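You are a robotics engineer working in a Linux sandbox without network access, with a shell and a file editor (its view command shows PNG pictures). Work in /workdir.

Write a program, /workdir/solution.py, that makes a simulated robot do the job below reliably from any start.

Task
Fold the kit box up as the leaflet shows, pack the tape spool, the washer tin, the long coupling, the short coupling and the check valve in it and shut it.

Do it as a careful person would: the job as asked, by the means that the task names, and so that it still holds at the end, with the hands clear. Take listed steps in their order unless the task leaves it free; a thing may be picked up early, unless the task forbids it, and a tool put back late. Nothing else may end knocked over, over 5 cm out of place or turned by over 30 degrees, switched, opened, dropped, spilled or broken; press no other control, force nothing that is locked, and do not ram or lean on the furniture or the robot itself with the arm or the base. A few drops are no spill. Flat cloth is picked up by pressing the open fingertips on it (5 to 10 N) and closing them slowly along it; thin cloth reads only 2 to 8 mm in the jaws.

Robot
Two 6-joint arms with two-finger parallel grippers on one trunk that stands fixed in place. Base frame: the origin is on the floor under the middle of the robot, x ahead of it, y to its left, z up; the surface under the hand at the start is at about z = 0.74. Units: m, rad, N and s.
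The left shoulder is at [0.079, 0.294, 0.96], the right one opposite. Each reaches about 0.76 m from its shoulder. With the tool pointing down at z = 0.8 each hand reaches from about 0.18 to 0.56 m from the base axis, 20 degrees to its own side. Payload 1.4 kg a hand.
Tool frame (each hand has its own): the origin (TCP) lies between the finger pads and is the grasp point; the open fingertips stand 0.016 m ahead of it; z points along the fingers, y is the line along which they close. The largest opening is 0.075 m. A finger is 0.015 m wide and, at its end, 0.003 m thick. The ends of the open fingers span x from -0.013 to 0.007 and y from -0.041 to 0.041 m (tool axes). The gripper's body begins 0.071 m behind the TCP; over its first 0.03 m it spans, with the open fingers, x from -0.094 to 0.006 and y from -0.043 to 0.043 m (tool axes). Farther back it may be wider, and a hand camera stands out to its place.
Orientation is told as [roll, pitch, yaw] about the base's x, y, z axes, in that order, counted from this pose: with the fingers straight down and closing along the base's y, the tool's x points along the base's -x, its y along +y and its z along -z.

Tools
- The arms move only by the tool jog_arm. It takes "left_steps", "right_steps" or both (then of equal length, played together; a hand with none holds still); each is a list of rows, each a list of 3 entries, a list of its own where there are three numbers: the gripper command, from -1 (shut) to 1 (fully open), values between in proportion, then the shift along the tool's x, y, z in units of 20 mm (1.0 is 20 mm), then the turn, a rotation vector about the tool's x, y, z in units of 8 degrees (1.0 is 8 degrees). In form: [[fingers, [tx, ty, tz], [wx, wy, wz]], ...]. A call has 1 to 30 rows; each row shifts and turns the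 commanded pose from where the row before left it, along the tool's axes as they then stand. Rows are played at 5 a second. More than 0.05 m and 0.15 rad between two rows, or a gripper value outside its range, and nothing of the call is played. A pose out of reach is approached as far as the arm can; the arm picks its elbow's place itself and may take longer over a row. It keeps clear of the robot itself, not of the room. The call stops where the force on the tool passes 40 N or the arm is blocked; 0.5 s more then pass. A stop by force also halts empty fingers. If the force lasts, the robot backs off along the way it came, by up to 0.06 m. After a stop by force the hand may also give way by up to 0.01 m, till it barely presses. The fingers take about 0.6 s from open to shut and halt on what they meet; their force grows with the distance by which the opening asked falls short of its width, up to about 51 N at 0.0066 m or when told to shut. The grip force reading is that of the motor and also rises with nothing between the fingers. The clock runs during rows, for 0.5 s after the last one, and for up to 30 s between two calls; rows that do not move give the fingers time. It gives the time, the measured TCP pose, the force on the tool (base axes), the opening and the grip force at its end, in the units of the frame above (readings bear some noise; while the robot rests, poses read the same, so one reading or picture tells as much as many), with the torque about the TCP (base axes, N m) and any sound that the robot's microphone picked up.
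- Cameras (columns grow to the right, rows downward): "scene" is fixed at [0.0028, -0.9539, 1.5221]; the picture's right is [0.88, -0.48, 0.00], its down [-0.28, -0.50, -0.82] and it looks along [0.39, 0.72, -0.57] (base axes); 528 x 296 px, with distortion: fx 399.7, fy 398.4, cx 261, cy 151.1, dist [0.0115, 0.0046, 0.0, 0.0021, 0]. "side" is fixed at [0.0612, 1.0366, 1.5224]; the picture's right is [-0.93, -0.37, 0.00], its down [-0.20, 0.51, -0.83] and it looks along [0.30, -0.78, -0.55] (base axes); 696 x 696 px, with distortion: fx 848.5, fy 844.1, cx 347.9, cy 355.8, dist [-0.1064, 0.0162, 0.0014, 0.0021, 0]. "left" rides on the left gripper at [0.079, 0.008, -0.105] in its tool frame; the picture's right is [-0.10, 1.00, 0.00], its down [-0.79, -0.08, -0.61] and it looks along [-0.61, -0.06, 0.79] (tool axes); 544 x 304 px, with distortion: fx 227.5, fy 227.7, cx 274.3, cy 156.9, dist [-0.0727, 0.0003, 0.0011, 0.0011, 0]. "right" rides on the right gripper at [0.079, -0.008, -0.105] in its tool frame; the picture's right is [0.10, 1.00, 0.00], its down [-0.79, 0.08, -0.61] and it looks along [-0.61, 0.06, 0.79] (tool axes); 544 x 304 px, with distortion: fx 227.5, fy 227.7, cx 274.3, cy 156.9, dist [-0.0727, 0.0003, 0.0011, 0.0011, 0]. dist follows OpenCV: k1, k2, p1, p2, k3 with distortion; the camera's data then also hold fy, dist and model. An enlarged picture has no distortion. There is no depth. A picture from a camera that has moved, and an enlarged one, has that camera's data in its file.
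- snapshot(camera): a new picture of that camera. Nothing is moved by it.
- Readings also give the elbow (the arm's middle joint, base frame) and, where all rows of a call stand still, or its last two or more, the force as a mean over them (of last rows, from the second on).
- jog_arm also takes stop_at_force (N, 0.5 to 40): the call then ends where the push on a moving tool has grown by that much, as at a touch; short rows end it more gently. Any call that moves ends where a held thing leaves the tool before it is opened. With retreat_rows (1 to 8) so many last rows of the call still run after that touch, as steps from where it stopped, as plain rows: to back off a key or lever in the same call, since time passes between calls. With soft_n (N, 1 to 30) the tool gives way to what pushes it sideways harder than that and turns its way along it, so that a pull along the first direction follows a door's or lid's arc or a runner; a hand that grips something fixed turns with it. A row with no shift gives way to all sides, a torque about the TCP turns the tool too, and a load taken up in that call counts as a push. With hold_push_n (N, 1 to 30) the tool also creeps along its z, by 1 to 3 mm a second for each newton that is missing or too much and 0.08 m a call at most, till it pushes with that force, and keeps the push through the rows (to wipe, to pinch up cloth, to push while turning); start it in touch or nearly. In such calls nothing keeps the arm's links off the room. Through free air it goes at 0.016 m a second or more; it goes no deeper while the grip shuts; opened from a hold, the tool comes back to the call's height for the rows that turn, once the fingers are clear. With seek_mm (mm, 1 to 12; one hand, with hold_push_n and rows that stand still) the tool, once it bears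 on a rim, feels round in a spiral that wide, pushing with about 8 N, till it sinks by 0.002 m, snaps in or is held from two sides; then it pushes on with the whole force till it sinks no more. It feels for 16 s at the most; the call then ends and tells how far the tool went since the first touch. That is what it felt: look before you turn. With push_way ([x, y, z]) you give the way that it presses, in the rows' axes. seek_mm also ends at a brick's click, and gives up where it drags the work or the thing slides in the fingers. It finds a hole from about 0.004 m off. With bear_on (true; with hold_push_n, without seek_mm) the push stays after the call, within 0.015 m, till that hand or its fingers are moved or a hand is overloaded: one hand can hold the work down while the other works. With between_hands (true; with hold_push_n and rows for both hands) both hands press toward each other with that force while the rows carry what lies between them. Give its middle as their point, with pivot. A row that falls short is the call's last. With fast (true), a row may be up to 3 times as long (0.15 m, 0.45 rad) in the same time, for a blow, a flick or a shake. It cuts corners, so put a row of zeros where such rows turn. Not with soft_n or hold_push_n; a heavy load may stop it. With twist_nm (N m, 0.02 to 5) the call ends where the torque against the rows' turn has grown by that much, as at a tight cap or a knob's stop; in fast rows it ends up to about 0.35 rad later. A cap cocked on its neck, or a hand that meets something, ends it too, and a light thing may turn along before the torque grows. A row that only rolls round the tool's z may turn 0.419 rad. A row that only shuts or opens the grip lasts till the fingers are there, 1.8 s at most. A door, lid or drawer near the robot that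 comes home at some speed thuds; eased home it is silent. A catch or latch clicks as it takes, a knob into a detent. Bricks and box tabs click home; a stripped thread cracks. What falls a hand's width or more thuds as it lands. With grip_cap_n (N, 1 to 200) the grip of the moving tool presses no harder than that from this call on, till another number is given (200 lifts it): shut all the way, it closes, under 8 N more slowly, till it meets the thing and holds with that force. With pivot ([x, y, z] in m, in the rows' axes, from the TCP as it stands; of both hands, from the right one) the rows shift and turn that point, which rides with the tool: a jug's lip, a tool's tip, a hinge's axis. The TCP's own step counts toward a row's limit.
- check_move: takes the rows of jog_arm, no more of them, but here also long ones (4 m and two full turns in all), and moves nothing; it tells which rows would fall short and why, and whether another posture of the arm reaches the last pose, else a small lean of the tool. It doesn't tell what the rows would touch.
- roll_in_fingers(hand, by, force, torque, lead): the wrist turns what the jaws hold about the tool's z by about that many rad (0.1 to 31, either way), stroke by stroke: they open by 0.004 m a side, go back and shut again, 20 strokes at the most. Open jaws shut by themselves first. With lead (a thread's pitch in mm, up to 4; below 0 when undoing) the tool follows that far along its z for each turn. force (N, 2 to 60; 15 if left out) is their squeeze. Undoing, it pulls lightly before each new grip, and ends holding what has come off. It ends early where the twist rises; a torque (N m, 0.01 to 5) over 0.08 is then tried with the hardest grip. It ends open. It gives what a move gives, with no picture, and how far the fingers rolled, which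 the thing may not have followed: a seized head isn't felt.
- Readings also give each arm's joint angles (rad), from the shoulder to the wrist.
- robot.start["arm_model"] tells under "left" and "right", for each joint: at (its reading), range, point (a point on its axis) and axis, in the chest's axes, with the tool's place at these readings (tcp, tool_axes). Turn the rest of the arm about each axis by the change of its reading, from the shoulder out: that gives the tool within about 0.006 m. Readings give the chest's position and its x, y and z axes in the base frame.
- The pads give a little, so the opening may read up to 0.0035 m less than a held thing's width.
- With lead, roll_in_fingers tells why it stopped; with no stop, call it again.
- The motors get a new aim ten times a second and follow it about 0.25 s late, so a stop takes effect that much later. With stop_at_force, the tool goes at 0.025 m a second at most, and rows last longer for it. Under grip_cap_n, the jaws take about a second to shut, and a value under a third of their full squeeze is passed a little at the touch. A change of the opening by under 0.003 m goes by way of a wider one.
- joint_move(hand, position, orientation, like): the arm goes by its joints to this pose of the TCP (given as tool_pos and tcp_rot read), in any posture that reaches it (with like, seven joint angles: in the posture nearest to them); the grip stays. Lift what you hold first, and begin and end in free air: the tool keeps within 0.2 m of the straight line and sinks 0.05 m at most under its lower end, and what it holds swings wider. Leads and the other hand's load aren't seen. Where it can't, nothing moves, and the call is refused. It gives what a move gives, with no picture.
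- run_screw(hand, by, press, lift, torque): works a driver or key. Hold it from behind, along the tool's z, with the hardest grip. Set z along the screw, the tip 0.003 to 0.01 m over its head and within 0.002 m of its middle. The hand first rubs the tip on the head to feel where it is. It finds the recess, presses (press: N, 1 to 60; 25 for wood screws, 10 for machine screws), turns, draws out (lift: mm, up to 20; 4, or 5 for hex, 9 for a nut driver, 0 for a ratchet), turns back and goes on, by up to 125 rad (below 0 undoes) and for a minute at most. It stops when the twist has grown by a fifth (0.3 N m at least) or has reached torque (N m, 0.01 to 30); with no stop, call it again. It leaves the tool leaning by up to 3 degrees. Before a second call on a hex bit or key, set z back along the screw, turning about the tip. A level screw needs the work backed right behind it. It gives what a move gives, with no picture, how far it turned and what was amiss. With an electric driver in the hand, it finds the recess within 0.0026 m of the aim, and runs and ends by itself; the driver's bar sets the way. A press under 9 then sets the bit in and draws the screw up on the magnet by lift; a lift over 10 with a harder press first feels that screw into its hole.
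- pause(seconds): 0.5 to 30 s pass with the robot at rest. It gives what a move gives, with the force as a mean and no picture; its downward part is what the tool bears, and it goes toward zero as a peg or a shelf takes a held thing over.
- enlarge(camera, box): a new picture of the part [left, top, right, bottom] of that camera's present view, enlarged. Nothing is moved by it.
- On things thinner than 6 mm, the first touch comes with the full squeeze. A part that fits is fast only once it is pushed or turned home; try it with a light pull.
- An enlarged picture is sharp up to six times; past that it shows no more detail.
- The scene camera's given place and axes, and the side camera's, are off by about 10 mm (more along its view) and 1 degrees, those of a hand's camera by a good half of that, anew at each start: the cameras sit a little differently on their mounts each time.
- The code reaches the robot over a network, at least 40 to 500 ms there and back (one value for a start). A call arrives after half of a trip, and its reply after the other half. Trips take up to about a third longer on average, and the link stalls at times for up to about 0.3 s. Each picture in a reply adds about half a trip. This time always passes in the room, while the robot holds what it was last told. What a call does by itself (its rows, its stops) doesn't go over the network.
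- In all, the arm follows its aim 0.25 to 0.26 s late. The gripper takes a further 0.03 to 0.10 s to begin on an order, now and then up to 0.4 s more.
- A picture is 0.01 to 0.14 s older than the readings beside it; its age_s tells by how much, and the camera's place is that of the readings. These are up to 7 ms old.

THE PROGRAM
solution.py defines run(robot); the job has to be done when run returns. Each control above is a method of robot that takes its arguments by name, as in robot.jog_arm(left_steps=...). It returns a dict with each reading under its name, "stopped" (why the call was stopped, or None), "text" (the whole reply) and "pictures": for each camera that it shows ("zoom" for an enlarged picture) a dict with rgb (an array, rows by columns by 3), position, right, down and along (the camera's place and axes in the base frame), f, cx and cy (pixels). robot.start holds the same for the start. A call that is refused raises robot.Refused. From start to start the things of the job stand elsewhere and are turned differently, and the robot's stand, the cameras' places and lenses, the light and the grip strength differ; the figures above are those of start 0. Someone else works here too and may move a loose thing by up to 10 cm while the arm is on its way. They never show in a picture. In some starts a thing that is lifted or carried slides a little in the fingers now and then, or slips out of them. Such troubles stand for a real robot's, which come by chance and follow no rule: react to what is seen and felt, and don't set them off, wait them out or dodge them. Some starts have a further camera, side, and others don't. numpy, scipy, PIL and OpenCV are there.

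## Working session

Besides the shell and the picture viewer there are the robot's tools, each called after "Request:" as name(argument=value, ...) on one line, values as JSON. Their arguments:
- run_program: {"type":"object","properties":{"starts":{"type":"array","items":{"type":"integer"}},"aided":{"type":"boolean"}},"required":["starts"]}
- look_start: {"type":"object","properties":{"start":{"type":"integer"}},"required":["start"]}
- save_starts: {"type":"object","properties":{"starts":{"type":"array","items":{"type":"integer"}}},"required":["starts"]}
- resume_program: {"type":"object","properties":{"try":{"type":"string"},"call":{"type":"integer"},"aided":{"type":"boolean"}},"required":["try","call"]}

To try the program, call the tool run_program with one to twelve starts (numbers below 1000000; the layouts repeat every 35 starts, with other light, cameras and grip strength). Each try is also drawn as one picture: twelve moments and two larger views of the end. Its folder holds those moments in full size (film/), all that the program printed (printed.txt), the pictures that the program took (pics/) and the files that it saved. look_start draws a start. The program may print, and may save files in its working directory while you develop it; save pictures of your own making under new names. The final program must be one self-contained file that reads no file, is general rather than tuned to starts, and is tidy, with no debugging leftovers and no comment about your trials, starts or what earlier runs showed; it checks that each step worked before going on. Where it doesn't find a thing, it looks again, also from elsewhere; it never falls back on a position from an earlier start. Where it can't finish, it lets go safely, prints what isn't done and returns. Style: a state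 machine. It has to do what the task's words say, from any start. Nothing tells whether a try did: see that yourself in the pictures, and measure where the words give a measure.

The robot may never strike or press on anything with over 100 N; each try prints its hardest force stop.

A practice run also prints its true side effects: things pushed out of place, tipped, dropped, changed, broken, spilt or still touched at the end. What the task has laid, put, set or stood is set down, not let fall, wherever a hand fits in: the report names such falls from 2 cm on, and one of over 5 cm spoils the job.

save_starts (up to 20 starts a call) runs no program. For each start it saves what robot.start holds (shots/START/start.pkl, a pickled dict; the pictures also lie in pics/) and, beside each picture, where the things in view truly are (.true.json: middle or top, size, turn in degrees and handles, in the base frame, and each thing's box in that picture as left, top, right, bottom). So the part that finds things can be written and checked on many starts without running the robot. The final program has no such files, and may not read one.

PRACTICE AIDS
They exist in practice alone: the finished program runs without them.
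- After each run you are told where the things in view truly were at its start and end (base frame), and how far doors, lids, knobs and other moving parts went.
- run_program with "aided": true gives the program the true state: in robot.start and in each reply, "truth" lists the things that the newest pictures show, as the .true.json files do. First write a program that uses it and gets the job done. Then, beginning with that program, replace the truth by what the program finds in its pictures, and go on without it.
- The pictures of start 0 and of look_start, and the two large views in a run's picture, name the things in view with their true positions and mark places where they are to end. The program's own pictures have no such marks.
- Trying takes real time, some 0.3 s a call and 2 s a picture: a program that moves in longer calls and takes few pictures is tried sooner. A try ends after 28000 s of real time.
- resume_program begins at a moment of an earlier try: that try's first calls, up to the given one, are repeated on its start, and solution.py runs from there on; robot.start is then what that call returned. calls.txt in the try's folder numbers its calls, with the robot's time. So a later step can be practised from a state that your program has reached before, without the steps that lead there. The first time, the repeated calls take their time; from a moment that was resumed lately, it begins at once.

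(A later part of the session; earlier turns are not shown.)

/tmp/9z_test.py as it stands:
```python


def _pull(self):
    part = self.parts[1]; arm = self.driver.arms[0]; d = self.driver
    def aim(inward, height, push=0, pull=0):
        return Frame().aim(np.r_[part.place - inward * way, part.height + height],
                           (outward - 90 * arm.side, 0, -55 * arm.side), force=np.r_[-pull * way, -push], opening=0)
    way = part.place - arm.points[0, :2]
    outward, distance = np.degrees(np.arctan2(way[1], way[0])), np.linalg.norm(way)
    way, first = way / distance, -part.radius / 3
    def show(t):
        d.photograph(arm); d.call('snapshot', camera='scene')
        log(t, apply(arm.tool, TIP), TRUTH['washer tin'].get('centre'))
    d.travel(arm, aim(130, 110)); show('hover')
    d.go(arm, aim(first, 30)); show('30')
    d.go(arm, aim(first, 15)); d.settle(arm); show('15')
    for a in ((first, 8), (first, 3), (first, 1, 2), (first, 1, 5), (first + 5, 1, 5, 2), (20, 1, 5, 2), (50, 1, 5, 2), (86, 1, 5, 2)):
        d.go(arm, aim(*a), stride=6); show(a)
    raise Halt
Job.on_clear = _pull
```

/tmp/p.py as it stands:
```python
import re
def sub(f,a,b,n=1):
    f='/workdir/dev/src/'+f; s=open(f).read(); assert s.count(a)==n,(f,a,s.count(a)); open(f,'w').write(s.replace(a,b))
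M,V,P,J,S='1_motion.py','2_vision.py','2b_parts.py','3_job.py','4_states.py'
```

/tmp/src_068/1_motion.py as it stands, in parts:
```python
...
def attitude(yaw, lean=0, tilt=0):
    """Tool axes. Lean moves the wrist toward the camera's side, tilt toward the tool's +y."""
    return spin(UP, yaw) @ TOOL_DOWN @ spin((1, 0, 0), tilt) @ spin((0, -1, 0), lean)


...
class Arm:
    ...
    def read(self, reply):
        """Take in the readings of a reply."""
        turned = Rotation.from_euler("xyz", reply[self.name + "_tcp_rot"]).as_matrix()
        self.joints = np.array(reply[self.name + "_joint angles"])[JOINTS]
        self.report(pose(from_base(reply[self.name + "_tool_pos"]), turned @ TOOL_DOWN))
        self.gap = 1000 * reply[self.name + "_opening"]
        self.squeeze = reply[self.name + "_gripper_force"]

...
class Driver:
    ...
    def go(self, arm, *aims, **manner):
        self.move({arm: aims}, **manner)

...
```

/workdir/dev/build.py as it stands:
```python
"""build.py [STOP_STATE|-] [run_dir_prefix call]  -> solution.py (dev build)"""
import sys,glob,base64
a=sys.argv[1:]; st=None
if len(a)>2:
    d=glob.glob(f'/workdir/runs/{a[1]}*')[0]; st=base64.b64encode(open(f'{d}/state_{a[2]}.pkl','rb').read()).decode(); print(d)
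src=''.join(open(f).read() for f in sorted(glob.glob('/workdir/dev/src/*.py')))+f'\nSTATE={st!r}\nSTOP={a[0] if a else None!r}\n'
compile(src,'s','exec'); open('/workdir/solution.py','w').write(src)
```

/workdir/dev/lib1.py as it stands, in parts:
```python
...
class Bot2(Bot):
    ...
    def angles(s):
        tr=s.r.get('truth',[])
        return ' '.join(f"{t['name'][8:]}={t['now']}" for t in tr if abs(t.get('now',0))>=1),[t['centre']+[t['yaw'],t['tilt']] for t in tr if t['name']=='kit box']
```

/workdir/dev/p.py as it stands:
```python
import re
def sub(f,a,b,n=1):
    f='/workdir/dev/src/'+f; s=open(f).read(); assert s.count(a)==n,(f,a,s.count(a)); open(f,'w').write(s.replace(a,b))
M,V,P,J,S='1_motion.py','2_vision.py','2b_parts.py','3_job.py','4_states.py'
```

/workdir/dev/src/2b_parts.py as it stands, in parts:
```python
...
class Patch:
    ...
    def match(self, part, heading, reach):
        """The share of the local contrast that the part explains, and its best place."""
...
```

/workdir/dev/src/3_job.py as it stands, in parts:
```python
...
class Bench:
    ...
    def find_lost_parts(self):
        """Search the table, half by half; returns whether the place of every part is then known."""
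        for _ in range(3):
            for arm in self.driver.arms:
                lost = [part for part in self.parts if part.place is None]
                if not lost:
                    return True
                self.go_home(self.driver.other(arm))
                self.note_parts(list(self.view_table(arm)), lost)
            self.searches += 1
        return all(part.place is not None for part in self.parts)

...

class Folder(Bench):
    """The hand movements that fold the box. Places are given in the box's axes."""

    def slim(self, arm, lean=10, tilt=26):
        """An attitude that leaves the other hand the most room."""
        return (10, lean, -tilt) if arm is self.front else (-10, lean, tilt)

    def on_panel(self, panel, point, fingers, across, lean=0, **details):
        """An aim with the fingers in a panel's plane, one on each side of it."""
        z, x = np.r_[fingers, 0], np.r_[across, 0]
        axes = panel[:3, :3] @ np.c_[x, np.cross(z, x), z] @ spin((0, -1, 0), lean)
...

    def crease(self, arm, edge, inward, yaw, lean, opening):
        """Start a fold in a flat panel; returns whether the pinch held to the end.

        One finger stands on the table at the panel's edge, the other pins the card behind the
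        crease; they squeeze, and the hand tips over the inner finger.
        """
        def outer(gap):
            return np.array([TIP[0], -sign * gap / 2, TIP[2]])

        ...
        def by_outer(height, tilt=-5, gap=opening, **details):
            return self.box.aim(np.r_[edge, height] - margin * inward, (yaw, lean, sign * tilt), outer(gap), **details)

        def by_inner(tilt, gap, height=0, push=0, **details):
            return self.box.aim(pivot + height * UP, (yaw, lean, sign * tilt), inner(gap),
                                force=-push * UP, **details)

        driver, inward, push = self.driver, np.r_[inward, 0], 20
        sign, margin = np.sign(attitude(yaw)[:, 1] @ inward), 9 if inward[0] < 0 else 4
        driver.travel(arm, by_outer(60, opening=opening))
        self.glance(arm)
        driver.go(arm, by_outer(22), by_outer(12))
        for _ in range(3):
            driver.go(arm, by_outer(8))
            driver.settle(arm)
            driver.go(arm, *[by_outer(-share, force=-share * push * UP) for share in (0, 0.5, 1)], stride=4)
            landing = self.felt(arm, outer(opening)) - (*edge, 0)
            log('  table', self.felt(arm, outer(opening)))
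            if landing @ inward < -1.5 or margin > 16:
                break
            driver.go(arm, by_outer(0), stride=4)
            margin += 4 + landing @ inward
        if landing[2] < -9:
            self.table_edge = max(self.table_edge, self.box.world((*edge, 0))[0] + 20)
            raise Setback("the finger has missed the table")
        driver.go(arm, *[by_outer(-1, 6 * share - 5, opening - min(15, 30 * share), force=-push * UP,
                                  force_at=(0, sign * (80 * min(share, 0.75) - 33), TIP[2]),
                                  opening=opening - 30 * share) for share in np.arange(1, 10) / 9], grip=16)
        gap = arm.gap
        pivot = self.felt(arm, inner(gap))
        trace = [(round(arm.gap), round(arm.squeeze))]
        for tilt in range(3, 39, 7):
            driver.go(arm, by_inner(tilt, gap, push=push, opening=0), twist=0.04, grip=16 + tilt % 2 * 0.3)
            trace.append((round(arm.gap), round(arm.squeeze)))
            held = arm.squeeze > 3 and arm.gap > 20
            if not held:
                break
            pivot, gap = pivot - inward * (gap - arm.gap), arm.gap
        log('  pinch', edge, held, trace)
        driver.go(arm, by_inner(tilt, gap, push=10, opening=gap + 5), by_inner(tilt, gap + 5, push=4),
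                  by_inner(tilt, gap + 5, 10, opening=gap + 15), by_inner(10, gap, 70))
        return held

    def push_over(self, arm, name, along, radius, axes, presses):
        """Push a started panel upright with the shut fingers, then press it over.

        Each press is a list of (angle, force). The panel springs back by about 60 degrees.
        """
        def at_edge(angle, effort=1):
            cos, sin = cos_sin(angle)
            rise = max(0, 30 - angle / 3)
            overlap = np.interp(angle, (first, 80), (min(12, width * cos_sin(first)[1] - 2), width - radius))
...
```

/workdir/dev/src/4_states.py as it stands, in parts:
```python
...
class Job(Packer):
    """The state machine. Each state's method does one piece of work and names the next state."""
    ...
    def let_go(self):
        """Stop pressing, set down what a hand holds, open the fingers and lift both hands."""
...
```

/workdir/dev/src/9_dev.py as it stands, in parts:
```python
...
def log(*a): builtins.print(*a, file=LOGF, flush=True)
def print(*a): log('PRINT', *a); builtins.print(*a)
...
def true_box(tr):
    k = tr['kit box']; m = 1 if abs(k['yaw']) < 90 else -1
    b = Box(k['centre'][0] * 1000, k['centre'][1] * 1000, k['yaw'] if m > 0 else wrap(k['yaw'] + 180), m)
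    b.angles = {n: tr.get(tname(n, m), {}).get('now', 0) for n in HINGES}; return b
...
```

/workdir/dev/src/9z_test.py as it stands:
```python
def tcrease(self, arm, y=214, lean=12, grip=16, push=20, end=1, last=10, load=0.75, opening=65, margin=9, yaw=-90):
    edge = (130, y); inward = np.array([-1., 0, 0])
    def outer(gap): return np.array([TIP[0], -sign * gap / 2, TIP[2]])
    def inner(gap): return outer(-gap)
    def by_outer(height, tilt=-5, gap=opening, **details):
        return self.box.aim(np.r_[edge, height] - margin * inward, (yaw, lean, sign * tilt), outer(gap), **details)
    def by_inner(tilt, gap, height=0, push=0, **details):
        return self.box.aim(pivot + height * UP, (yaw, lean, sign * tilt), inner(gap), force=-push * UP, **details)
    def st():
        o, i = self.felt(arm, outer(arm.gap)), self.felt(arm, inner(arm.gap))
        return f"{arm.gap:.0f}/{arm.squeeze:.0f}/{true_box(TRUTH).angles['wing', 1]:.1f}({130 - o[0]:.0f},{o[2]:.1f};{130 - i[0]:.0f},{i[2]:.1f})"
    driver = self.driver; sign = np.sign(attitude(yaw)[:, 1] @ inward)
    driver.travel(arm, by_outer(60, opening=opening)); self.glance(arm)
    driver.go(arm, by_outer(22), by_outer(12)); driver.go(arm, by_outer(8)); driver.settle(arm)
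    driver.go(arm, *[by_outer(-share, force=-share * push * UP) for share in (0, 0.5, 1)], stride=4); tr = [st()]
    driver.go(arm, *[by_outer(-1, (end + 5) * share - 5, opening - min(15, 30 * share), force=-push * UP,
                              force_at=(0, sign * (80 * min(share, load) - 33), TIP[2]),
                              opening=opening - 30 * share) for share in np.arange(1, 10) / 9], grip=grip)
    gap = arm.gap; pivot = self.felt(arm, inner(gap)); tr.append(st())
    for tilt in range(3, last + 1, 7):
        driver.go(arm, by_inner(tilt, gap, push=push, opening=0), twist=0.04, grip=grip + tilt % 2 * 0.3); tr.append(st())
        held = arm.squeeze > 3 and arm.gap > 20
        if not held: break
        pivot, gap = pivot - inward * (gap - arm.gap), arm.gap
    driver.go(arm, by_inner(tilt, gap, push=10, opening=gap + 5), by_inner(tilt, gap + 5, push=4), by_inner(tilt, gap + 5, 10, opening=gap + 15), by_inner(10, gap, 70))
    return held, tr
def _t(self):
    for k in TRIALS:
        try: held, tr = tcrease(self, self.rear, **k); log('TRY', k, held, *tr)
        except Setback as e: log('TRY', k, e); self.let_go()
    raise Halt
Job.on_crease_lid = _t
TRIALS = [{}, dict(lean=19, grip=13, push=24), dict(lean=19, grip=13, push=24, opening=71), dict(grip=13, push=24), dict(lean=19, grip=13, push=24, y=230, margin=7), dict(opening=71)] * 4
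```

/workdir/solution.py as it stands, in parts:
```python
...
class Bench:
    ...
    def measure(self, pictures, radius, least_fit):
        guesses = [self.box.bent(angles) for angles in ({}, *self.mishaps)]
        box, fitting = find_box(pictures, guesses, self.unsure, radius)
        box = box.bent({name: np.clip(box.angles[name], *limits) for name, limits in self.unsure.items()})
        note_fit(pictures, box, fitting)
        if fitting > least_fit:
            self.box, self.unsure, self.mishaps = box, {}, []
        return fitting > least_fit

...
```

```bash
cd /workdir && grep TRY runs/072_start42/log.txt | sed 's/^.*TRY//' | sort | cut -c1-260
```

```text
 {'grip': 13, 'push': 24} False 64/0/0.2(-4,-0.0;60,6.1) 41/8/1.6(4,0.4;45,0.9) 40/15/5.1(6,2.7;46,0.9) 22/0/0.9(24,4.0;45,0.9)
 {'grip': 13, 'push': 24} False 65/0/0.2(-4,-0.6;60,5.5) 40/14/1.6(3,0.3;44,0.8) 40/14/5.2(6,2.2;46,0.2) 25/0/1.4(21,4.0;46,0.4)
 {'grip': 13, 'push': 24} False 65/0/0.2(-5,0.3;60,6.7) 39/13/1.8(3,1.2;42,1.4) 25/1/0.2(17,2.0;42,1.2)
 {'grip': 13, 'push': 24} True 64/0/0.6(-2,-1.2;62,5.6) 41/14/1.7(3,1.0;44,1.5) 40/14/5.4(5,2.4;46,0.6) 40/13/11.9(8,6.7;48,0.4)
 {'lean': 19, 'grip': 13, 'push': 24, 'opening': 71} False 70/0/0.2(-3,0.1;67,7.2) 46/9/1.6(4,0.8;50,1.4) 46/8/5.7(5,3.5;51,1.3) 27/0/0.6(23,5.0;50,1.3)
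 {'lean': 19, 'grip': 13, 'push': 24, 'opening': 71} True 70/0/0.1(-1,-0.7;69,7.0) 46/15/2.0(4,0.7;49,1.3) 45/15/6.0(6,3.3;51,1.2) 45/12/13.3(8,8.2;52,1.1)
 {'lean': 19, 'grip': 13, 'push': 24, 'opening': 71} True 70/0/0.2(-2,-0.2;68,7.4) 45/14/1.8(4,1.0;48,1.5) 45/14/5.8(5,3.4;50,1.3) 45/12/13.0(7,8.4;51,1.3)
 {'lean': 19, 'grip': 13, 'push': 24, 'opening': 71} True 71/0/0.4(-3,-0.3;68,7.2) 45/8/1.9(3,0.8;48,1.4) 44/14/5.7(5,3.2;49,1.1) 44/13/12.9(7,8.1;50,1.2)
 {'lean': 19, 'grip': 13, 'push': 24, 'y': 230, 'margin': 7} True 64/0/0.1(-0,0.1;63,6.9) 44/10/2.7(3,1.3;47,1.6) 44/8/6.4(5,3.3;49,1.1) 44/8/13.3(7,8.1;50,1.2)
 {'lean': 19, 'grip': 13, 'push': 24, 'y': 230, 'margin': 7} True 64/0/0.7(0,-0.1;64,6.7) 43/14/3.1(3,0.9;45,1.3) 43/14/6.5(4,3.2;47,1.3) 43/13/13.8(6,8.0;48,1.2)
 {'lean': 19, 'grip': 13, 'push': 24, 'y': 230, 'margin': 7} True 64/0/0.9(-3,0.3;62,6.4) 42/9/2.5(2,1.2;45,1.6) 42/8/6.1(4,3.5;46,1.5) 41/14/13.0(6,8.1;47,1.6)
 {'lean': 19, 'grip': 13, 'push': 24, 'y': 230, 'margin': 7} True 65/0/1.4(-0,-0.4;64,6.6) 42/14/3.9(3,1.1;46,1.4) 42/13/7.4(4,4.0;46,2.0) 42/12/14.5(7,8.3;48,1.6)
 {'lean': 19, 'grip': 13, 'push': 24} False 64/0/0.2(-4,0.1;60,6.8) 39/15/0.2(5,1.1;43,1.5) 23/1/0.2(19,2.6;42,2.0)
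 {'lean': 19, 'grip': 13, 'push': 24} False 65/0/0.1(-2,-0.1;63,6.8) 40/14/1.4(4,0.9;44,1.6) 40/14/5.1(5,3.1;46,1.3) 19/0/1.1(26,4.0;45,1.4)
 {'lean': 19, 'grip': 13, 'push': 24} False 65/0/0.2(-3,-0.3;62,6.5) 39/10/1.4(4,0.8;44,1.4) 21/2/0.1(20,2.7;42,2.1)
 {'lean': 19, 'grip': 13, 'push': 24} True 65/0/0.1(-2,-0.0;62,6.5) 41/15/2.2(4,1.3;45,1.9) 40/14/5.8(5,3.3;46,1.5) 40/14/12.1(7,7.6;47,1.5)
 {'opening': 71} False 70/0/0.2(-6,0.5;64,7.3) 46/14/1.6(2,1.6;48,1.8) 46/14/5.1(3,4.1;49,2.0) 22/0/0.7(26,5.0;47,1.9)
 {'opening': 71} False 71/0/0.2(-6,0.6;65,7.2) 44/13/1.7(2,1.4;46,1.7) 44/12/5.0(3,4.2;47,2.2) 26/0/0.5(20,5.8;46,2.0)
 {'opening': 71} False 71/0/0.2(-6,0.7;65,7.5) 45/13/2.1(2,2.0;47,1.9) 45/13/5.5(3,4.3;48,1.9) 30/0/0.5(17,6.4;47,1.8)
 {'opening': 71} False 71/0/0.3(-6,0.8;65,7.5) 45/14/2.2(2,1.8;47,1.8) 44/12/5.3(3,4.1;47,1.9) 20/0/0.3(26,4.8;45,2.0)
 {} False 64/0/0.3(-5,0.8;59,7.2) 39/11/0.2(2,1.5;42,1.8) 16/5/0.1(23,2.1;40,1.7)
 {} False 64/0/0.7(-5,1.0;59,7.1) 39/11/0.2(3,1.4;42,1.7) 24/2/0.1(17,2.5;41,1.8)
 {} False 65/0/0.2(-5,0.8;59,7.1) 39/16/0.2(3,1.4;42,1.8) 20/4/0.1(20,2.4;41,1.9) 0/4/0.1(34,1.9;35,1.9)
 {} True 64/0/0.5(-3,0.7;61,7.1) 40/13/2.3(4,1.7;44,2.0) 40/14/6.1(5,4.3;45,2.0) 40/12/12.7(8,8.1;47,1.5)
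```

```bash
cd /workdir && cat dev/e37.py; cat > dev/e39.py <<'EOF'
import glob,re,sys,numpy as np,collections
R=collections.defaultdict(list)
for pat in sys.argv[1:]:
  for d in sorted(glob.glob('/workdir/runs/'+pat)):
    try: L=open(d+'/log.txt').read().split('\n')
    except: continue
    land=None
    for l in L:
        m=re.match(r'  table \[(.*)\]',l)
        if m: land=np.array(m[1].split(),float)
        m=re.match(r'  pinch \((.*?), (.*?)\) (\w+) (.*)',l)
        if m and land is not None:
            e=np.array([float(m[1]),float(m[2])]); 
            inw=np.array([0,-1]) if e[1]>300 else np.array([-np.sign(e[0]),0])
            R[tuple(e)].append(((land[:2]-e)@inw,m[3]=='True',d[-11:]))
for e,v in R.items():
    print(e,len(v))
    a=np.array([(x[0],x[1]) for x in v if '070_start42' not in x[2]])
    for lo,hi in zip([-20,-8,-6,-5,-4,-3,-2],[-8,-6,-5,-4,-3,-2,5]):
        s=a[(a[:,0]>=lo)&(a[:,0]<hi)]
        if len(s): print('   ',lo,hi,int(s[:,1].sum()),'/',len(s))
EOF
python dev/e39.py '06*' '070*'
```

```text
exec(open('/workdir/dev/off.py').read())
rows=[]
for d in sorted(sum((glob.glob('/workdir/runs/'+p) for p in sys.argv[1].split(',')),[])):
    R=Run(d.split('/')[-1]); C=R.calls
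    L=re.findall(r'pinch \((.*?)\) (\w+) \[(.*)\]',open(d+'/log.txt').read()); k=0
    for i,c in enumerate(C):
        if c['by']=='crease' and c['args'].get('grip_cap_n')==16 and max(v for a,v in c['args'].items() if 'steps' in a)>8:
            if k>=len(L): break
            e,held,tr=L[k]; k+=1; e=np.array(eval(e)); n=tr.count('(')
            name=('flap' if e[1]>300 else 'W' if e[1]>100 else 'S')+'nf'[int(e[0]>0)]
            arm=[a for a in R.job.driver.arms if a.name+'_steps' in c['args']][0]
            fits=[f for f in R.rec['fits'] if C[R.pics[f['pics'][-1]]['call']]['n']<=c['n']]; b=fits[-1]['box']
            inward=np.array([0,-1,0] if name[0]=='f' else [-np.sign(e[0]),0,0]); o=[]
            for cc in C[i-1:i+2]:
                a=copy.copy(arm); a.heading=cc['arms'][a.name]['heading']; a.read(cc['r'])
                t=sorted([b.local(apply(a.tool,(-1.5,s*a.gap/2,16)))-np.r_[e,0] for s in (1,-1)],key=lambda p:p@inward)
                o+=[t[0]@inward,t[0][2],t[1]@inward,t[1][2]]
            o=np.array(o); z0=o[1]; o[1::2]-=z0; o[1]=z0
            rows.append((name,d[14:].replace('_start','.'),held=='True',n,o))
pickle.dump(rows,open('/tmp/pin.pkl','wb'))
for nm in ('Sn','Sf','Wn','Wf','flapf'):
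    for h in (True,False):
        a=np.array([r[4] for r in rows if r[0]==nm and r[2]==h and r[1]!='070.42'])
        if len(a): print(nm,h,len(a),a.mean(0),'sd',a.std(0)[4:8])
for r in rows:
    if not r[2] or r[1]=='070.42' and r[0]=='Wf': print(*r[:4],r[4][[0,3,4,5,6,7,9,11]])
(np.float64(-142.2), np.float64(0.0)) 85
    -20 -8 4 / 5
    -8 -6 29 / 33
    -6 -5 21 / 22
    -5 -4 17 / 18
    -4 -3 4 / 4
    -3 -2 1 / 1
(np.float64(142.2), np.float64(-20.0)) 114
    -8 -6 7 / 12
    -6 -5 10 / 15
    -5 -4 14 / 19
    -4 -3 9 / 10
    -3 -2 7 / 7
    -2 5 36 / 42
(np.float64(-130.0), np.float64(214.0)) 83
    -20 -8 11 / 11
    -8 -6 28 / 36
    -6 -5 20 / 20
    -5 -4 10 / 11
    -4 -3 2 / 2
(np.float64(130.0), np.float64(214.0)) 116
    -8 -6 7 / 12
    -6 -5 10 / 11
    -5 -4 15 / 17
    -4 -3 7 / 9
    -3 -2 11 / 11
    -2 5 35 / 36
(np.float64(15.0), np.float64(313.3)) 68
    -8 -6 1 / 1
    -6 -5 3 / 3
    -5 -4 13 / 14
    -4 -3 27 / 27
    -3 -2 17 / 19
    -2 5 2 / 2
```

```bash
cd /workdir && cat > /tmp/ed.py <<'EOF'
exec(open('/workdir/dev/p.py').read())
sub(J,'''        sign, margin = np.sign(attitude(yaw)[:, 1] @ inward), 9 if inward[0] < 0 else 4
''','''        clearance = PINCH_CLEARANCES[self.lost_pinches % len(PINCH_CLEARANCES)]
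        sign, margin = np.sign(attitude(yaw)[:, 1] @ inward), clearance + 0.5 - 2 * inward[0]
''')
sub(J,'''        for _ in range(3):
            driver.go(arm, by_outer(8))
''','''        for attempt in range(3):
            driver.go(arm, by_outer(8))
''')
sub(J,'''            if landing @ inward < -1.5 or margin > 16:
                break
            driver.go(arm, by_outer(0), stride=4)
            margin += 4 + landing @ inward
''','''            miss = landing @ inward + clearance
            if -2.5 < miss < 3.5 or attempt == 2:
                break
            driver.go(arm, by_outer(0), stride=4)
            margin += np.clip(miss, -4, 6)
''')
sub(J,'''        log('  pinch', edge, held, trace)
''','''        log('  pinch', edge, held, trace)
        self.lost_pinches = 0 if held else self.lost_pinches + 1
''')
sub(J,'''class Folder(Bench):
    """The hand movements that fold the box. Places are given in the box's axes."""
''','''PINCH_CLEARANCES = (2.5, 0, 4.5, -2)        # from finger to edge; each lost pinch takes the next


class Folder(Bench):
    """The hand movements that fold the box. Places are given in the box's axes."""

    lost_pinches = 0
''')
EOF
python /tmp/ed.py
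python - <<'EOF'
import re
s=open('/workdir/dev/src/3_job.py').read()
a=s.index('    def crease(self'); b=s.index('    def push_over')
f=s[a:b].replace('def crease','def tcrease').replace('range(3, 39, 7)','range(3, 11, 7)').replace("round(arm.squeeze))","round(arm.squeeze), true_box(TRUTH).angles['wing', 1])")
f='\n'.join(l[4:] for l in f.split('\n'))
open('/workdir/dev/src/9z_test.py','w').write(f+'''
def _t(self):
    for k in [0,1,2,3]*4:
        self.lost_pinches=k; log('TRY',k)
        try: tcrease(self, self.rear, (130, 214), (-1, 0), -90, 12, 65)
        except Setback as e: log('TRY', k, e); self.let_go()
    raise Halt
Job.on_crease_lid = _t
''')
EOF
python dev/build.py - 070_start42 490
```

```text
/workdir/runs/070_start42
```

Request:
resume_program(try="070_start42", call=490, aided=true)

```text
start 42: the program ran to its end; ended at 1618 s after 194 calls; force stops 1, the hardest at 40 N; side effects: none; picture: runs/073_start42/film.png
truly, at the start (base frame, m): kit box middle [0.48, -0.018, 0.741], turned -177.0 degrees; tape spool middle [0.6, 0.238, 0.748], turned 68.0 degrees; kit box inside top [0.481, -0.019, 0.743], turned -177.0 degrees; washer tin middle [0.388, 0.226, 0.75], turned 156.0 degrees; long coupling middle [0.457, -0.527, 0.761], turned 88.0 degrees; short coupling middle [0.377, -0.417, 0.754], turned -55.0 degrees; check valve middle [0.566, -0.394, 0.752], turned -9.0 degrees; kit box inner wall middle [0.471, 0.142, 0.741], turned to -0.0 degrees (shut 90.0, open 0.0); kit box right front ear middle [0.358, 0.078, 0.741], turned to -0.0 degrees (shut 90.0, open 0.0); kit box wall top middle [0.473, 0.113, 0.741], turned to -0.0 degrees (shut 90.0, open 0.0); kit box lid flap middle [0.498, -0.309, 0.741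], turned to 0.0 degrees (shut 90.0, open 0.0); kit box front wall middle [0.474, 0.084, 0.741], turned to -0.0 degrees (shut 90.0, open 0.0); kit box right lid wing middle [0.386, -0.226, 0.741], turned to 0.0 degrees (shut 90.0, open 0.0)
truly, at the end (base frame, m): kit box middle [0.382, 0.044, 0.742], turned 178.0 degrees; tape spool middle [0.507, 0.384, 0.748], turned 84.0 degrees; kit box inside top [0.382, 0.042, 0.743], turned 178.0 degrees; washer tin middle [0.386, 0.384, 0.75], turned -176.0 degrees; long coupling middle [0.457, -0.527, 0.761], turned 88.0 degrees; short coupling middle [0.377, -0.417, 0.754], turned -55.0 degrees; check valve middle [0.566, -0.394, 0.752], turned -9.0 degrees; kit box left lid wing middle [0.482, -0.162, 0.742], turned to 0.2 degrees (shut 90.0, open 0.0); kit box lid middle [0.375, -0.155, 0.741], turned to 0.0 degrees (shut 90.0, open 0.0); kit box lid flap middle [0.372, -0.248, 0.742], turned to 0.3 degrees (shut 90.0, open 0.0); kit box left back ear middle [0.443, -0.036, 0.767], turned to 79.8 degrees (shut 90.0, open 0.0); kit box wall top middle [0.384, 0.117, 0.793], turned to 84.9 degrees (shut 90.0, open 0.0); kit box back wall middle [0.379, -0.058, 0.742], turned to -0.0 degrees (shut 90.0, open 0.0); kit box front wall middle [0.385, 0.121, 0.767], turned to 89.5 degrees (shut 90.0, open 0.0); kit box inner wall middle [0.384, 0.114, 0.768], turned to 94.3 degrees (shut 90.0, open 0.0); kit box left side middle [0.473, 0.041, 0.767], turned to 90.1 degrees (shut 90.0, open 0.0)
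truly, parts that move: kit box inner wall turns from 90 (shut) to 0 (open) degrees: -0 at the start, -0 to 94.3 on the way, 94.3 at the end; kit box right front ear turns from 90 (shut) to 0 (open) degrees: -0 at the start, -0 to -0 on the way, -0 at the end; kit box wall top turns from 90 (shut) to 0 (open) degrees: -0 at the start, -0 to 84.9 on the way, 84.9 at the end; kit box lid flap turns from 90 (shut) to 0 (open) degrees: 0 at the start, 0 to 0.3 on the way, 0.3 at the end; kit box front wall turns from 90 (shut) to 0 (open) degrees: -0 at the start, -0 to 89.5 on the way, 89.5 at the end; kit box right lid wing turns from 90 (shut) to 0 (open) degrees: 0 at the start, 0 to 31.1 on the way, 30.8 at the end; kit box left side turns from 90 (shut) to 0 (open) degrees: 90.2 at the start, 90.1 to 90.2 on the way, 90.1 at the end; kit box right side turns from 90 (shut) to 0 (open) degrees: 90.2 at the start, 90.2 to 90.2 on the way, 90.2 at the end
```

```bash
cd /workdir && grep -E "TRY|table|pinch" runs/073_start42/log.txt | tr '\n' ' ' | sed 's/TRY/\n/g; s/pinch (130, 214)//g; s/  */ /g' | sort
```

```text
 0 table [127.5 214. -0.3] table [133.4 214.9 0.7] True [(41, 15, 1.8), (40, 14, 5.5), (40, 13, 12.4)] 
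 0 table [129. 213.3 0.9] True [(46, 13, 2.8), (45, 12, 6.5), (45, 10, 14.1)] 
 0 table [130.3 214.2 -0.3] True [(46, 13, 3.2), (46, 12, 6.1), (45, 10, 13.9)] 
 0 table [130.9 212.9 0.7] True [(44, 14, 2.6), (44, 13, 6.1), (43, 11, 13.1)] 
 1 table [126.5 213.3 -0.4] table [130.8 213.2 0.7] True [(44, 13, 3.0), (44, 11, 6.0), (44, 10, 13.2)] 
 1 table [127.3 213.6 0.8] True [(46, 12, 3.3), (46, 11, 6.6), (45, 10, 14.1)] 
 1 table [127.4 214.2 0.8] True [(46, 13, 3.4), (46, 12, 6.4), (46, 10, 14.0)] 
 1 table [128.1 214. 0.7] True [(47, 12, 3.7), (47, 12, 6.6), (45, 10, 14.6)] 
 2 table [129.6 215.4 0.7] table [135.5 213.6 0.7] False [(39, 10, 1.2), (39, 16, 4.8), (0, 5, 0.1)] 
 2 table [132.2 213.4 0.3] True [(43, 13, 2.6), (43, 12, 6.3), (43, 12, 13.1)] 
 2 table [132.6 213.3 0.4] True [(43, 12, 2.2), (43, 11, 5.6), (42, 10, 12.6)] 
 2 table [135.1 213.3 0.7] True [(43, 12, 2.1), (42, 10, 5.3), (41, 10, 12.4)] 
 3 table [125.8 213.6 2.3] False [(36, 1, 0.1), (0, 5, 0.1)] 
 3 table [126.3 212.9 0.8] True [(48, 12, 3.3), (48, 10, 6.6), (46, 10, 14.6)] 
 3 table [126.8 213.6 0.8] True [(48, 11, 3.6), (48, 9, 6.2), (47, 10, 14.4)] 
 3 table [126.9 214. 0.6] True [(48, 13, 3.4), (48, 12, 6.7), (48, 9, 14.7)] 
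```

```bash
cd /workdir && mv dev/src/9z_test.py /tmp/9z_pinch.py && cat > /tmp/ed.py <<'EOF'
exec(open('/workdir/dev/p.py').read())
sub(J,"if -2.5 < miss < 3.5 or attempt == 2:","if -2.5 < miss < 6 or attempt == 2:")
EOF
python /tmp/ed.py && cat > dev/final.py <<'EOF'
"""final.py [out] -> tidy solution.py (parts 1-4 without the development lines)"""
import sys,glob,re
src=''.join(open(f).read() for f in sorted(glob.glob('/workdir/dev/src/[1-4]*.py')))
L=[l for l in src.split('\n') if not re.match(r'\s*(log\(|note_fit\(|trace\b)',l) and '# DEV' not in l]
src='\n'.join(L).rstrip()+'\n'; src=re.sub(r'\n{4,}','\n\n\n',src)
compile(src,'s','exec'); out=sys.argv[1] if len(sys.argv)>1 else '/workdir/solution.py'
open(out,'w').write(src); print(out,len(L),'lines; longest',max(map(len,L)))
for w in ('log(','note_fit','trace','TRUTH','truth','open('):
    if w in src: print('LEFTOVER',w)
EOF
python dev/final.py /tmp/final.py; python -m pyflakes /tmp/final.py 2>&1 | head; time python dev/dry.py 10:190 17:300 2>&1 | tail -12; cat dev/lg.py; cat dev/end.py
```

```text
/tmp/final.py 2088 lines; longest 121
LEFTOVER log(
python3.13: No module named pyflakes
===== 10:190
views 8
views 8
pulled washer tin [680.6 225.6]
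The box is folded, packed and shut.
  sim s 1254 {'SURVEY': 96, 'CLEAR': 52, 'CREASE_SI': 159, 'FOLD_SIDE': 92, 'FOLD_EARS': 170, 'CREASE_FR': 28, 'ROLL_FRON': 64, 'CREASE_LI': 201, 'FOLD_LID': 93, 'CREASE_BA': 34, 'PACK': 157, 'CHECK': 15, 'SHUT': 93} real 28
===== 17:300
views 8
views 8
The box is folded, packed and shut.
  sim s 1306  real 24
"""lg.py run FROM [TO] [max]  condensed log"""
import sys,re,glob
a=sys.argv; t=open(glob.glob(f'/workdir/runs/{a[1]}')[0]+'/log.txt').read()
i=t.find(a[2]); j=t.find(a[3],i+1) if len(a)>3 and a[3]!='-' else -1
L=[]
for l in t[i:j].split('\n'):
    l=re.sub(r'(\d\.\d\d)\d+',r'\1',l.strip()); l=re.sub(r' +',' ',l)
    if l.startswith('=='): l='=='+l.split()[3]
    if l.startswith('FIT'): l=re.sub(r' (\w+)=(-?\d+)\((-?\d+)\)',lambda m:m[0] if abs(int(m[2])-int(m[3]))>6 and m[1][0]!='E' or 3<int(m[3])<45 else '',l)
    if l.startswith('pinch'): l=re.sub(r'\((\d+), (\d+)\),?',r'\1/\2',l)
    l=re.sub(r'^\. (\d+) (\w{3})\w*',r'\1\2',l); L.append(l[:170])
print(' | '.join(L[:int(a[4]) if len(a)>4 else 60]))
import sys,glob; sys.path.insert(0,'/workdir/dev')
from util import *
ims=[np.array(Image.open(d+'/film.png').convert('RGB'))[620:980] for p in sys.argv[1:] for d in sorted(glob.glob('/workdir/runs/'+p))]
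tile(ims,1 if len(ims)<3 else 2,'/tmp/o.png',1 if len(ims)<3 else 0.6)
real	0m52.984s
user	0m52.981s
sys	0m0.115s
```

```bash
cd /workdir && grep -n "log(" /tmp/final.py; sed -i "s/for w in ('log(',/for w in (' log(',/" dev/final.py; python dev/build.py -
```

```text
934:    return np.log(np.float32(rgb) + 15) @ np.float32([[0.35, 1], [0.35, 0], [0, -1]])
1053:        tones = np.log(picture.overhead(picture.rgb, xs, ys, 0) + 10) @ [[0, -2], [1, 4], [0, -2]]
```

Request:
run_program(starts=[36,40,43,44,45,46,47,49,50,70,77,88], aided=true)

```text
start 36: the program ran to its end; ended at 1842 s after 668 calls; force stops 0; side effects: none; picture: runs/074_start36/film.png
truly, at the start (base frame, m): kit box middle [0.396, -0.075, 0.741], turned -28.0 degrees; tape spool middle [0.364, 0.333, 0.748], turned -163.0 degrees; kit box inside top [0.397, -0.074, 0.743], turned -28.0 degrees; washer tin middle [0.596, 0.255, 0.75], turned -10.0 degrees; long coupling middle [0.532, -0.329, 0.761], turned 174.0 degrees; short coupling middle [0.288, -0.29, 0.754], turned -19.0 degrees; check valve middle [0.238, -0.267, 0.752], turned 6.0 degrees; kit box left back ear middle [0.341, 0.07, 0.741], turned to 0.0 degrees (shut 90.0, open 0.0); kit box inner wall middle [0.321, -0.216, 0.741], turned to -0.0 degrees (shut 90.0, open 0.0); kit box right front ear middle [0.451, -0.221, 0.741], turned to -0.0 degrees (shut 90.0, open 0.0); kit box wall top middle [0.334, -0.191, 0.741], turned to -0.0 degrees (shut 90.0, open 0.0); kit box left lid wing middle [0.397, 0.154, 0.741], turned to 0.0 degrees (shut 90.0, open 0.0); kit box front wall middle [0.348, -0.165, 0.741], turned to -0.0 degrees (shut 90.0, open 0.0); kit box left side middle [0.293, -0.02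, 0.741], turned to 0.0 degrees (shut 90.0, open 0.0); kit box back wall middle [0.444, 0.015, 0.741], turned to -0.0 degrees (shut 90.0, open 0.0); kit box lid middle [0.49, 0.101, 0.741], turned to 0.0 degrees (shut 90.0, open 0.0)
truly, at the end (base frame, m): kit box middle [0.392, -0.044, 0.741], turned 1.0 degrees; tape spool middle [0.347, -0.066, 0.751], turned -125.0 degrees; kit box inside top [0.392, -0.042, 0.743], turned 1.0 degrees; washer tin middle [0.43, -0.065, 0.753], turned -69.0 degrees; long coupling middle [0.382, -0.015, 0.764], turned -158.0 degrees; short coupling middle [0.431, -0.006, 0.757], turned 109.0 degrees; check valve middle [0.337, -0.003, 0.755], turned -175.0 degrees; kit box wall top middle [0.393, -0.117, 0.793], turned to 82.1 degrees (shut 90.0, open 0.0); kit box left front ear middle [0.331, -0.118, 0.767], turned to 89.6 degrees (shut 90.0, open 0.0); kit box front wall middle [0.393, -0.12, 0.767], turned to 89.5 degrees (shut 90.0, open 0.0); kit box inner wall middle [0.393, -0.113, 0.768], turned to 97.0 degrees (shut 90.0, open 0.0); kit box lid flap middle [0.393, -0.109, 0.765], turned to 84.9 degrees (shut 90.0, open 0.0); kit box right front ear middle [0.455, -0.116, 0.767], turned to 89.6 degrees (shut 90.0, open 0.0); kit box left side middle [0.3, -0.045, 0.767], turned to 89.7 degrees (shut 90.0, open 0.0); kit box lid middle [0.392, -0.037, 0.789], turned to 94.8 degrees (shut 90.0, open 0.0); kit box left lid wing middle [0.305, -0.04, 0.77], turned to 91.7 degrees (shut 90.0, open 0.0)
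truly, parts that move: kit box left back ear turns from 90 (shut) to 0 (open) degrees: 0 at the start, -78 to 148.2 on the way, 89.5 at the end; kit box inner wall turns from 90 (shut) to 0 (open) degrees: -0 at the start, -0 to 112 on the way, 97 at the end; kit box right front ear turns from 90 (shut) to 0 (open) degrees: -0 at the start, -72.6 to 148.8 on the way, 89.6 at the end; kit box wall top turns from 90 (shut) to 0 (open) degrees: -0 at the start, -0 to 97.7 on the way, 82.1 at the end; kit box left lid wing turns from 90 (shut) to 0 (open) degrees: 0 at the start, 0 to 171.7 on the way, 91.7 at the end; kit box front wall turns from 90 (shut) to 0 (open) degrees: -0 at the start, -0.1 to 90.9 on the way, 89.5 at the end; kit box left side turns from 90 (shut) to 0 (open) degrees: 0 at the start, 0 to 161.1 on the way, 89.7 at the end; kit box back wall turns from 90 (shut) to 0 (open) degrees: -0 at the start, -1.5 to 90.5 on the way, 87.7 at the end
While clearing room to fold: the check valve isn't in the fingers.
The box is folded, packed and shut.

start 40: the program ran to its end; ended at 1561 s after 614 calls; force stops 0; side effects: none; picture: runs/074_start40/film.png
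truly, at the start (base frame, m): kit box middle [0.422, -0.029, 0.741], turned -6.0 degrees; tape spool middle [0.32, 0.316, 0.748], turned 39.0 degrees; kit box inside top [0.422, -0.028, 0.743], turned -6.0 degrees; washer tin middle [0.704, 0.182, 0.75], turned -8.0 degrees; long coupling middle [0.329, -0.274, 0.761], turned 87.0 degrees; short coupling middle [0.564, -0.265, 0.754], turned 12.0 degrees; check valve middle [0.623, -0.028, 0.752], turned 87.0 degrees; kit box left back ear middle [0.315, 0.083, 0.741], turned to 0.0 degrees (shut 90.0, open 0.0); kit box inner wall middle [0.406, -0.188, 0.741], turned to -0.0 degrees (shut 90.0, open 0.0); kit box wall top middle [0.409, -0.16, 0.741], turned to -0.0 degrees (shut 90.0, open 0.0); kit box front wall middle [0.412, -0.131, 0.741], turned to -0.0 degrees (shut 90.0, open 0.0); kit box left lid wing middle [0.335, 0.182, 0.741], turned to 0.0 degrees (shut 90.0, open 0.0); kit box back wall middle [0.432, 0.073, 0.741], turned to -0.0 degrees (shut 90.0, open 0.0); kit box left front ear middle [0.295, -0.12, 0.741], turned to -0.0 degrees (shut 90.0, open 0.0); kit box left side middle [0.305, -0.018, 0.741], turned to 0.0 degrees (shut 90.0, open 0.0); kit box lid middle [0.441, 0.169, 0.741], turned to 0.0 degrees (shut 90.0, open 0.0)
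truly, at the end (base frame, m): kit box middle [0.398, -0.049, 0.741], turned 2.0 degrees; tape spool middle [0.344, -0.058, 0.751], turned 85.0 degrees; kit box inside top [0.398, -0.047, 0.743], turned 2.0 degrees; washer tin middle [0.438, -0.066, 0.753], turned -62.0 degrees; short coupling middle [0.437, -0.015, 0.757], turned 87.0 degrees; check valve middle [0.345, -0.017, 0.755], turned -176.0 degrees; kit box wall top middle [0.402, -0.122, 0.793], turned to 78.8 degrees (shut 90.0, open 0.0); kit box left front ear middle [0.339, -0.125, 0.767], turned to 89.6 degrees (shut 90.0, open 0.0); kit box front wall middle [0.402, -0.126, 0.767], turned to 89.6 degrees (shut 90.0, open 0.0); kit box inner wall middle [0.401, -0.119, 0.769], turned to 100.3 degrees (shut 90.0, open 0.0); kit box lid flap middle [0.401, -0.114, 0.766], turned to 85.2 degrees (shut 90.0, open 0.0); kit box right front ear middle [0.464, -0.12, 0.767], turned to 89.6 degrees (shut 90.0, open 0.0); kit box left side middle [0.307, -0.053, 0.767], turned to 89.7 degrees (shut 90.0, open 0.0); kit box left lid wing middle [0.312, -0.048, 0.77], turned to 92.2 degrees (shut 90.0, open 0.0); kit box lid middle [0.398, -0.042, 0.79], turned to 94.6 degrees (shut 90.0, open 0.0); kit box left back ear middle [0.332, 0.022, 0.767], turned to 89.5 degrees (shut 90.0, open 0.0)
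truly, parts that move: kit box left back ear turns from 90 (shut) to 0 (open) degrees: 0 at the start, -78.9 to 149.1 on the way, 89.5 at the end; kit box inner wall turns from 90 (shut) to 0 (open) degrees: -0 at the start, -0 to 111.2 on the way, 100.3 at the end; kit box wall top turns from 90 (shut) to 0 (open) degrees: -0 at the start, -0 to 98.1 on the way, 78.8 at the end; kit box front wall turns from 90 (shut) to 0 (open) degrees: -0 at the start, -0.1 to 90.9 on the way, 89.6 at the end; kit box left lid wing turns from 90 (shut) to 0 (open) degrees: 0 at the start, 0 to 172 on the way, 92.2 at the end; kit box back wall turns from 90 (shut) to 0 (open) degrees: -0 at the start, -1.4 to 90.5 on the way, 87.7 at the end; kit box left front ear turns from 90 (shut) to 0 (open) degrees: -0 at the start, -78.9 to 150.6 on the way, 89.6 at the end; kit box left side turns from 90 (shut) to 0 (open) degrees: 0 at the start, 0 to 161.6 on the way, 89.7 at the end
While packing the parts: a move fell short.
The box is folded, packed and shut.

start 43: the program ran to its end; ended at 1443 s after 592 calls; force stops 0; side effects: none; picture: runs/074_start43/film.png
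truly, at the start (base frame, m): kit box middle [0.436, -0.12, 0.741], turned 29.0 degrees; tape spool middle [0.371, 0.245, 0.748], turned -27.0 degrees; kit box inside top [0.435, -0.119, 0.743], turned 29.0 degrees; washer tin middle [0.525, 0.204, 0.75], turned 116.0 degrees; long coupling middle [0.373, -0.528, 0.761], turned 105.0 degrees; short coupling middle [0.234, -0.385, 0.754], turned -155.0 degrees; check valve middle [0.559, -0.333, 0.752], turned -153.0 degrees; kit box left lid wing middle [0.245, 0.006, 0.741], turned to 0.0 degrees (shut 90.0, open 0.0); kit box lid middle [0.34, 0.055, 0.741], turned to 0.0 degrees (shut 90.0, open 0.0); kit box left front ear middle [0.383, -0.266, 0.741], turned to -0.0 degrees (shut 90.0, open 0.0); kit box left back ear middle [0.285, -0.087, 0.741], turned to 0.0 degrees (shut 90.0, open 0.0); kit box back wall middle [0.387, -0.031, 0.741], turned to -0.0 degrees (shut 90.0, open 0.0); kit box lid flap middle [0.296, 0.136, 0.741], turned to 0.0 degrees (shut 90.0, open 0.0); kit box left side middle [0.333, -0.177, 0.741], turned to 0.0 degrees (shut 90.0, open 0.0); kit box right lid wing middle [0.432, 0.109, 0.741], turned to 0.0 degrees (shut 90.0, open 0.0); kit box inner wall middle [0.513, -0.26, 0.741], turned to -0.0 degrees (shut 90.0, open 0.0)
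truly, at the end (base frame, m): kit box middle [0.391, -0.044, 0.741], turned 0.0 degrees; washer tin middle [0.431, -0.066, 0.753], turned 62.0 degrees; long coupling middle [0.382, -0.011, 0.764], turned 173.0 degrees; short coupling middle [0.431, -0.006, 0.757], turned 6.0 degrees; check valve middle [0.342, -0.004, 0.755], turned -62.0 degrees; kit box wall top middle [0.391, -0.118, 0.793], turned to 78.2 degrees (shut 90.0, open 0.0); kit box left front ear middle [0.329, -0.117, 0.767], turned to 89.6 degrees (shut 90.0, open 0.0); kit box front wall middle [0.391, -0.121, 0.767], turned to 89.6 degrees (shut 90.0, open 0.0); kit box inner wall middle [0.391, -0.114, 0.769], turned to 100.8 degrees (shut 90.0, open 0.0); kit box lid flap middle [0.391, -0.109, 0.765], turned to 84.9 degrees (shut 90.0, open 0.0); kit box right front ear middle [0.454, -0.118, 0.767], turned to 89.6 degrees (shut 90.0, open 0.0); kit box left side middle [0.3, -0.044, 0.767], turned to 89.7 degrees (shut 90.0, open 0.0); kit box lid middle [0.391, -0.037, 0.789], turned to 94.9 degrees (shut 90.0, open 0.0); kit box left lid wing middle [0.305, -0.039, 0.77], turned to 92.1 degrees (shut 90.0, open 0.0); kit box left back ear middle [0.328, 0.029, 0.767], turned to 89.8 degrees (shut 90.0, open 0.0); kit box back wall middle [0.392, 0.034, 0.767], turned to 87.7 degrees (shut 90.0, open 0.0)
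truly, parts that move: kit box left lid wing turns from 90 (shut) to 0 (open) degrees: 0 at the start, 0 to 172 on the way, 92.1 at the end; kit box lid turns from 90 (shut) to 0 (open) degrees: 0 at the start, -0.9 to 94.9 on the way, 94.9 at the end; kit box left front ear turns from 90 (shut) to 0 (open) degrees: -0 at the start, -78.9 to 150.1 on the way, 89.6 at the end; kit box left back ear turns from 90 (shut) to 0 (open) degrees: 0 at the start, -78.8 to 148.8 on the way, 89.8 at the end; kit box back wall turns from 90 (shut) to 0 (open) degrees: -0 at the start, -1.5 to 90.5 on the way, 87.7 at the end; kit box lid flap turns from 90 (shut) to 0 (open) degrees: 0 at the start, 0 to 117.7 on the way, 84.9 at the end; kit box left side turns from 90 (shut) to 0 (open) degrees: 0 at the start, 0 to 161.6 on the way, 89.7 at the end; kit box right lid wing turns from 90 (shut) to 0 (open) degrees: 0 at the start, 0 to 172 on the way, 93.5 at the end
While clearing room to fold: the tape spool isn't in the fingers.
The box is folded, packed and shut.

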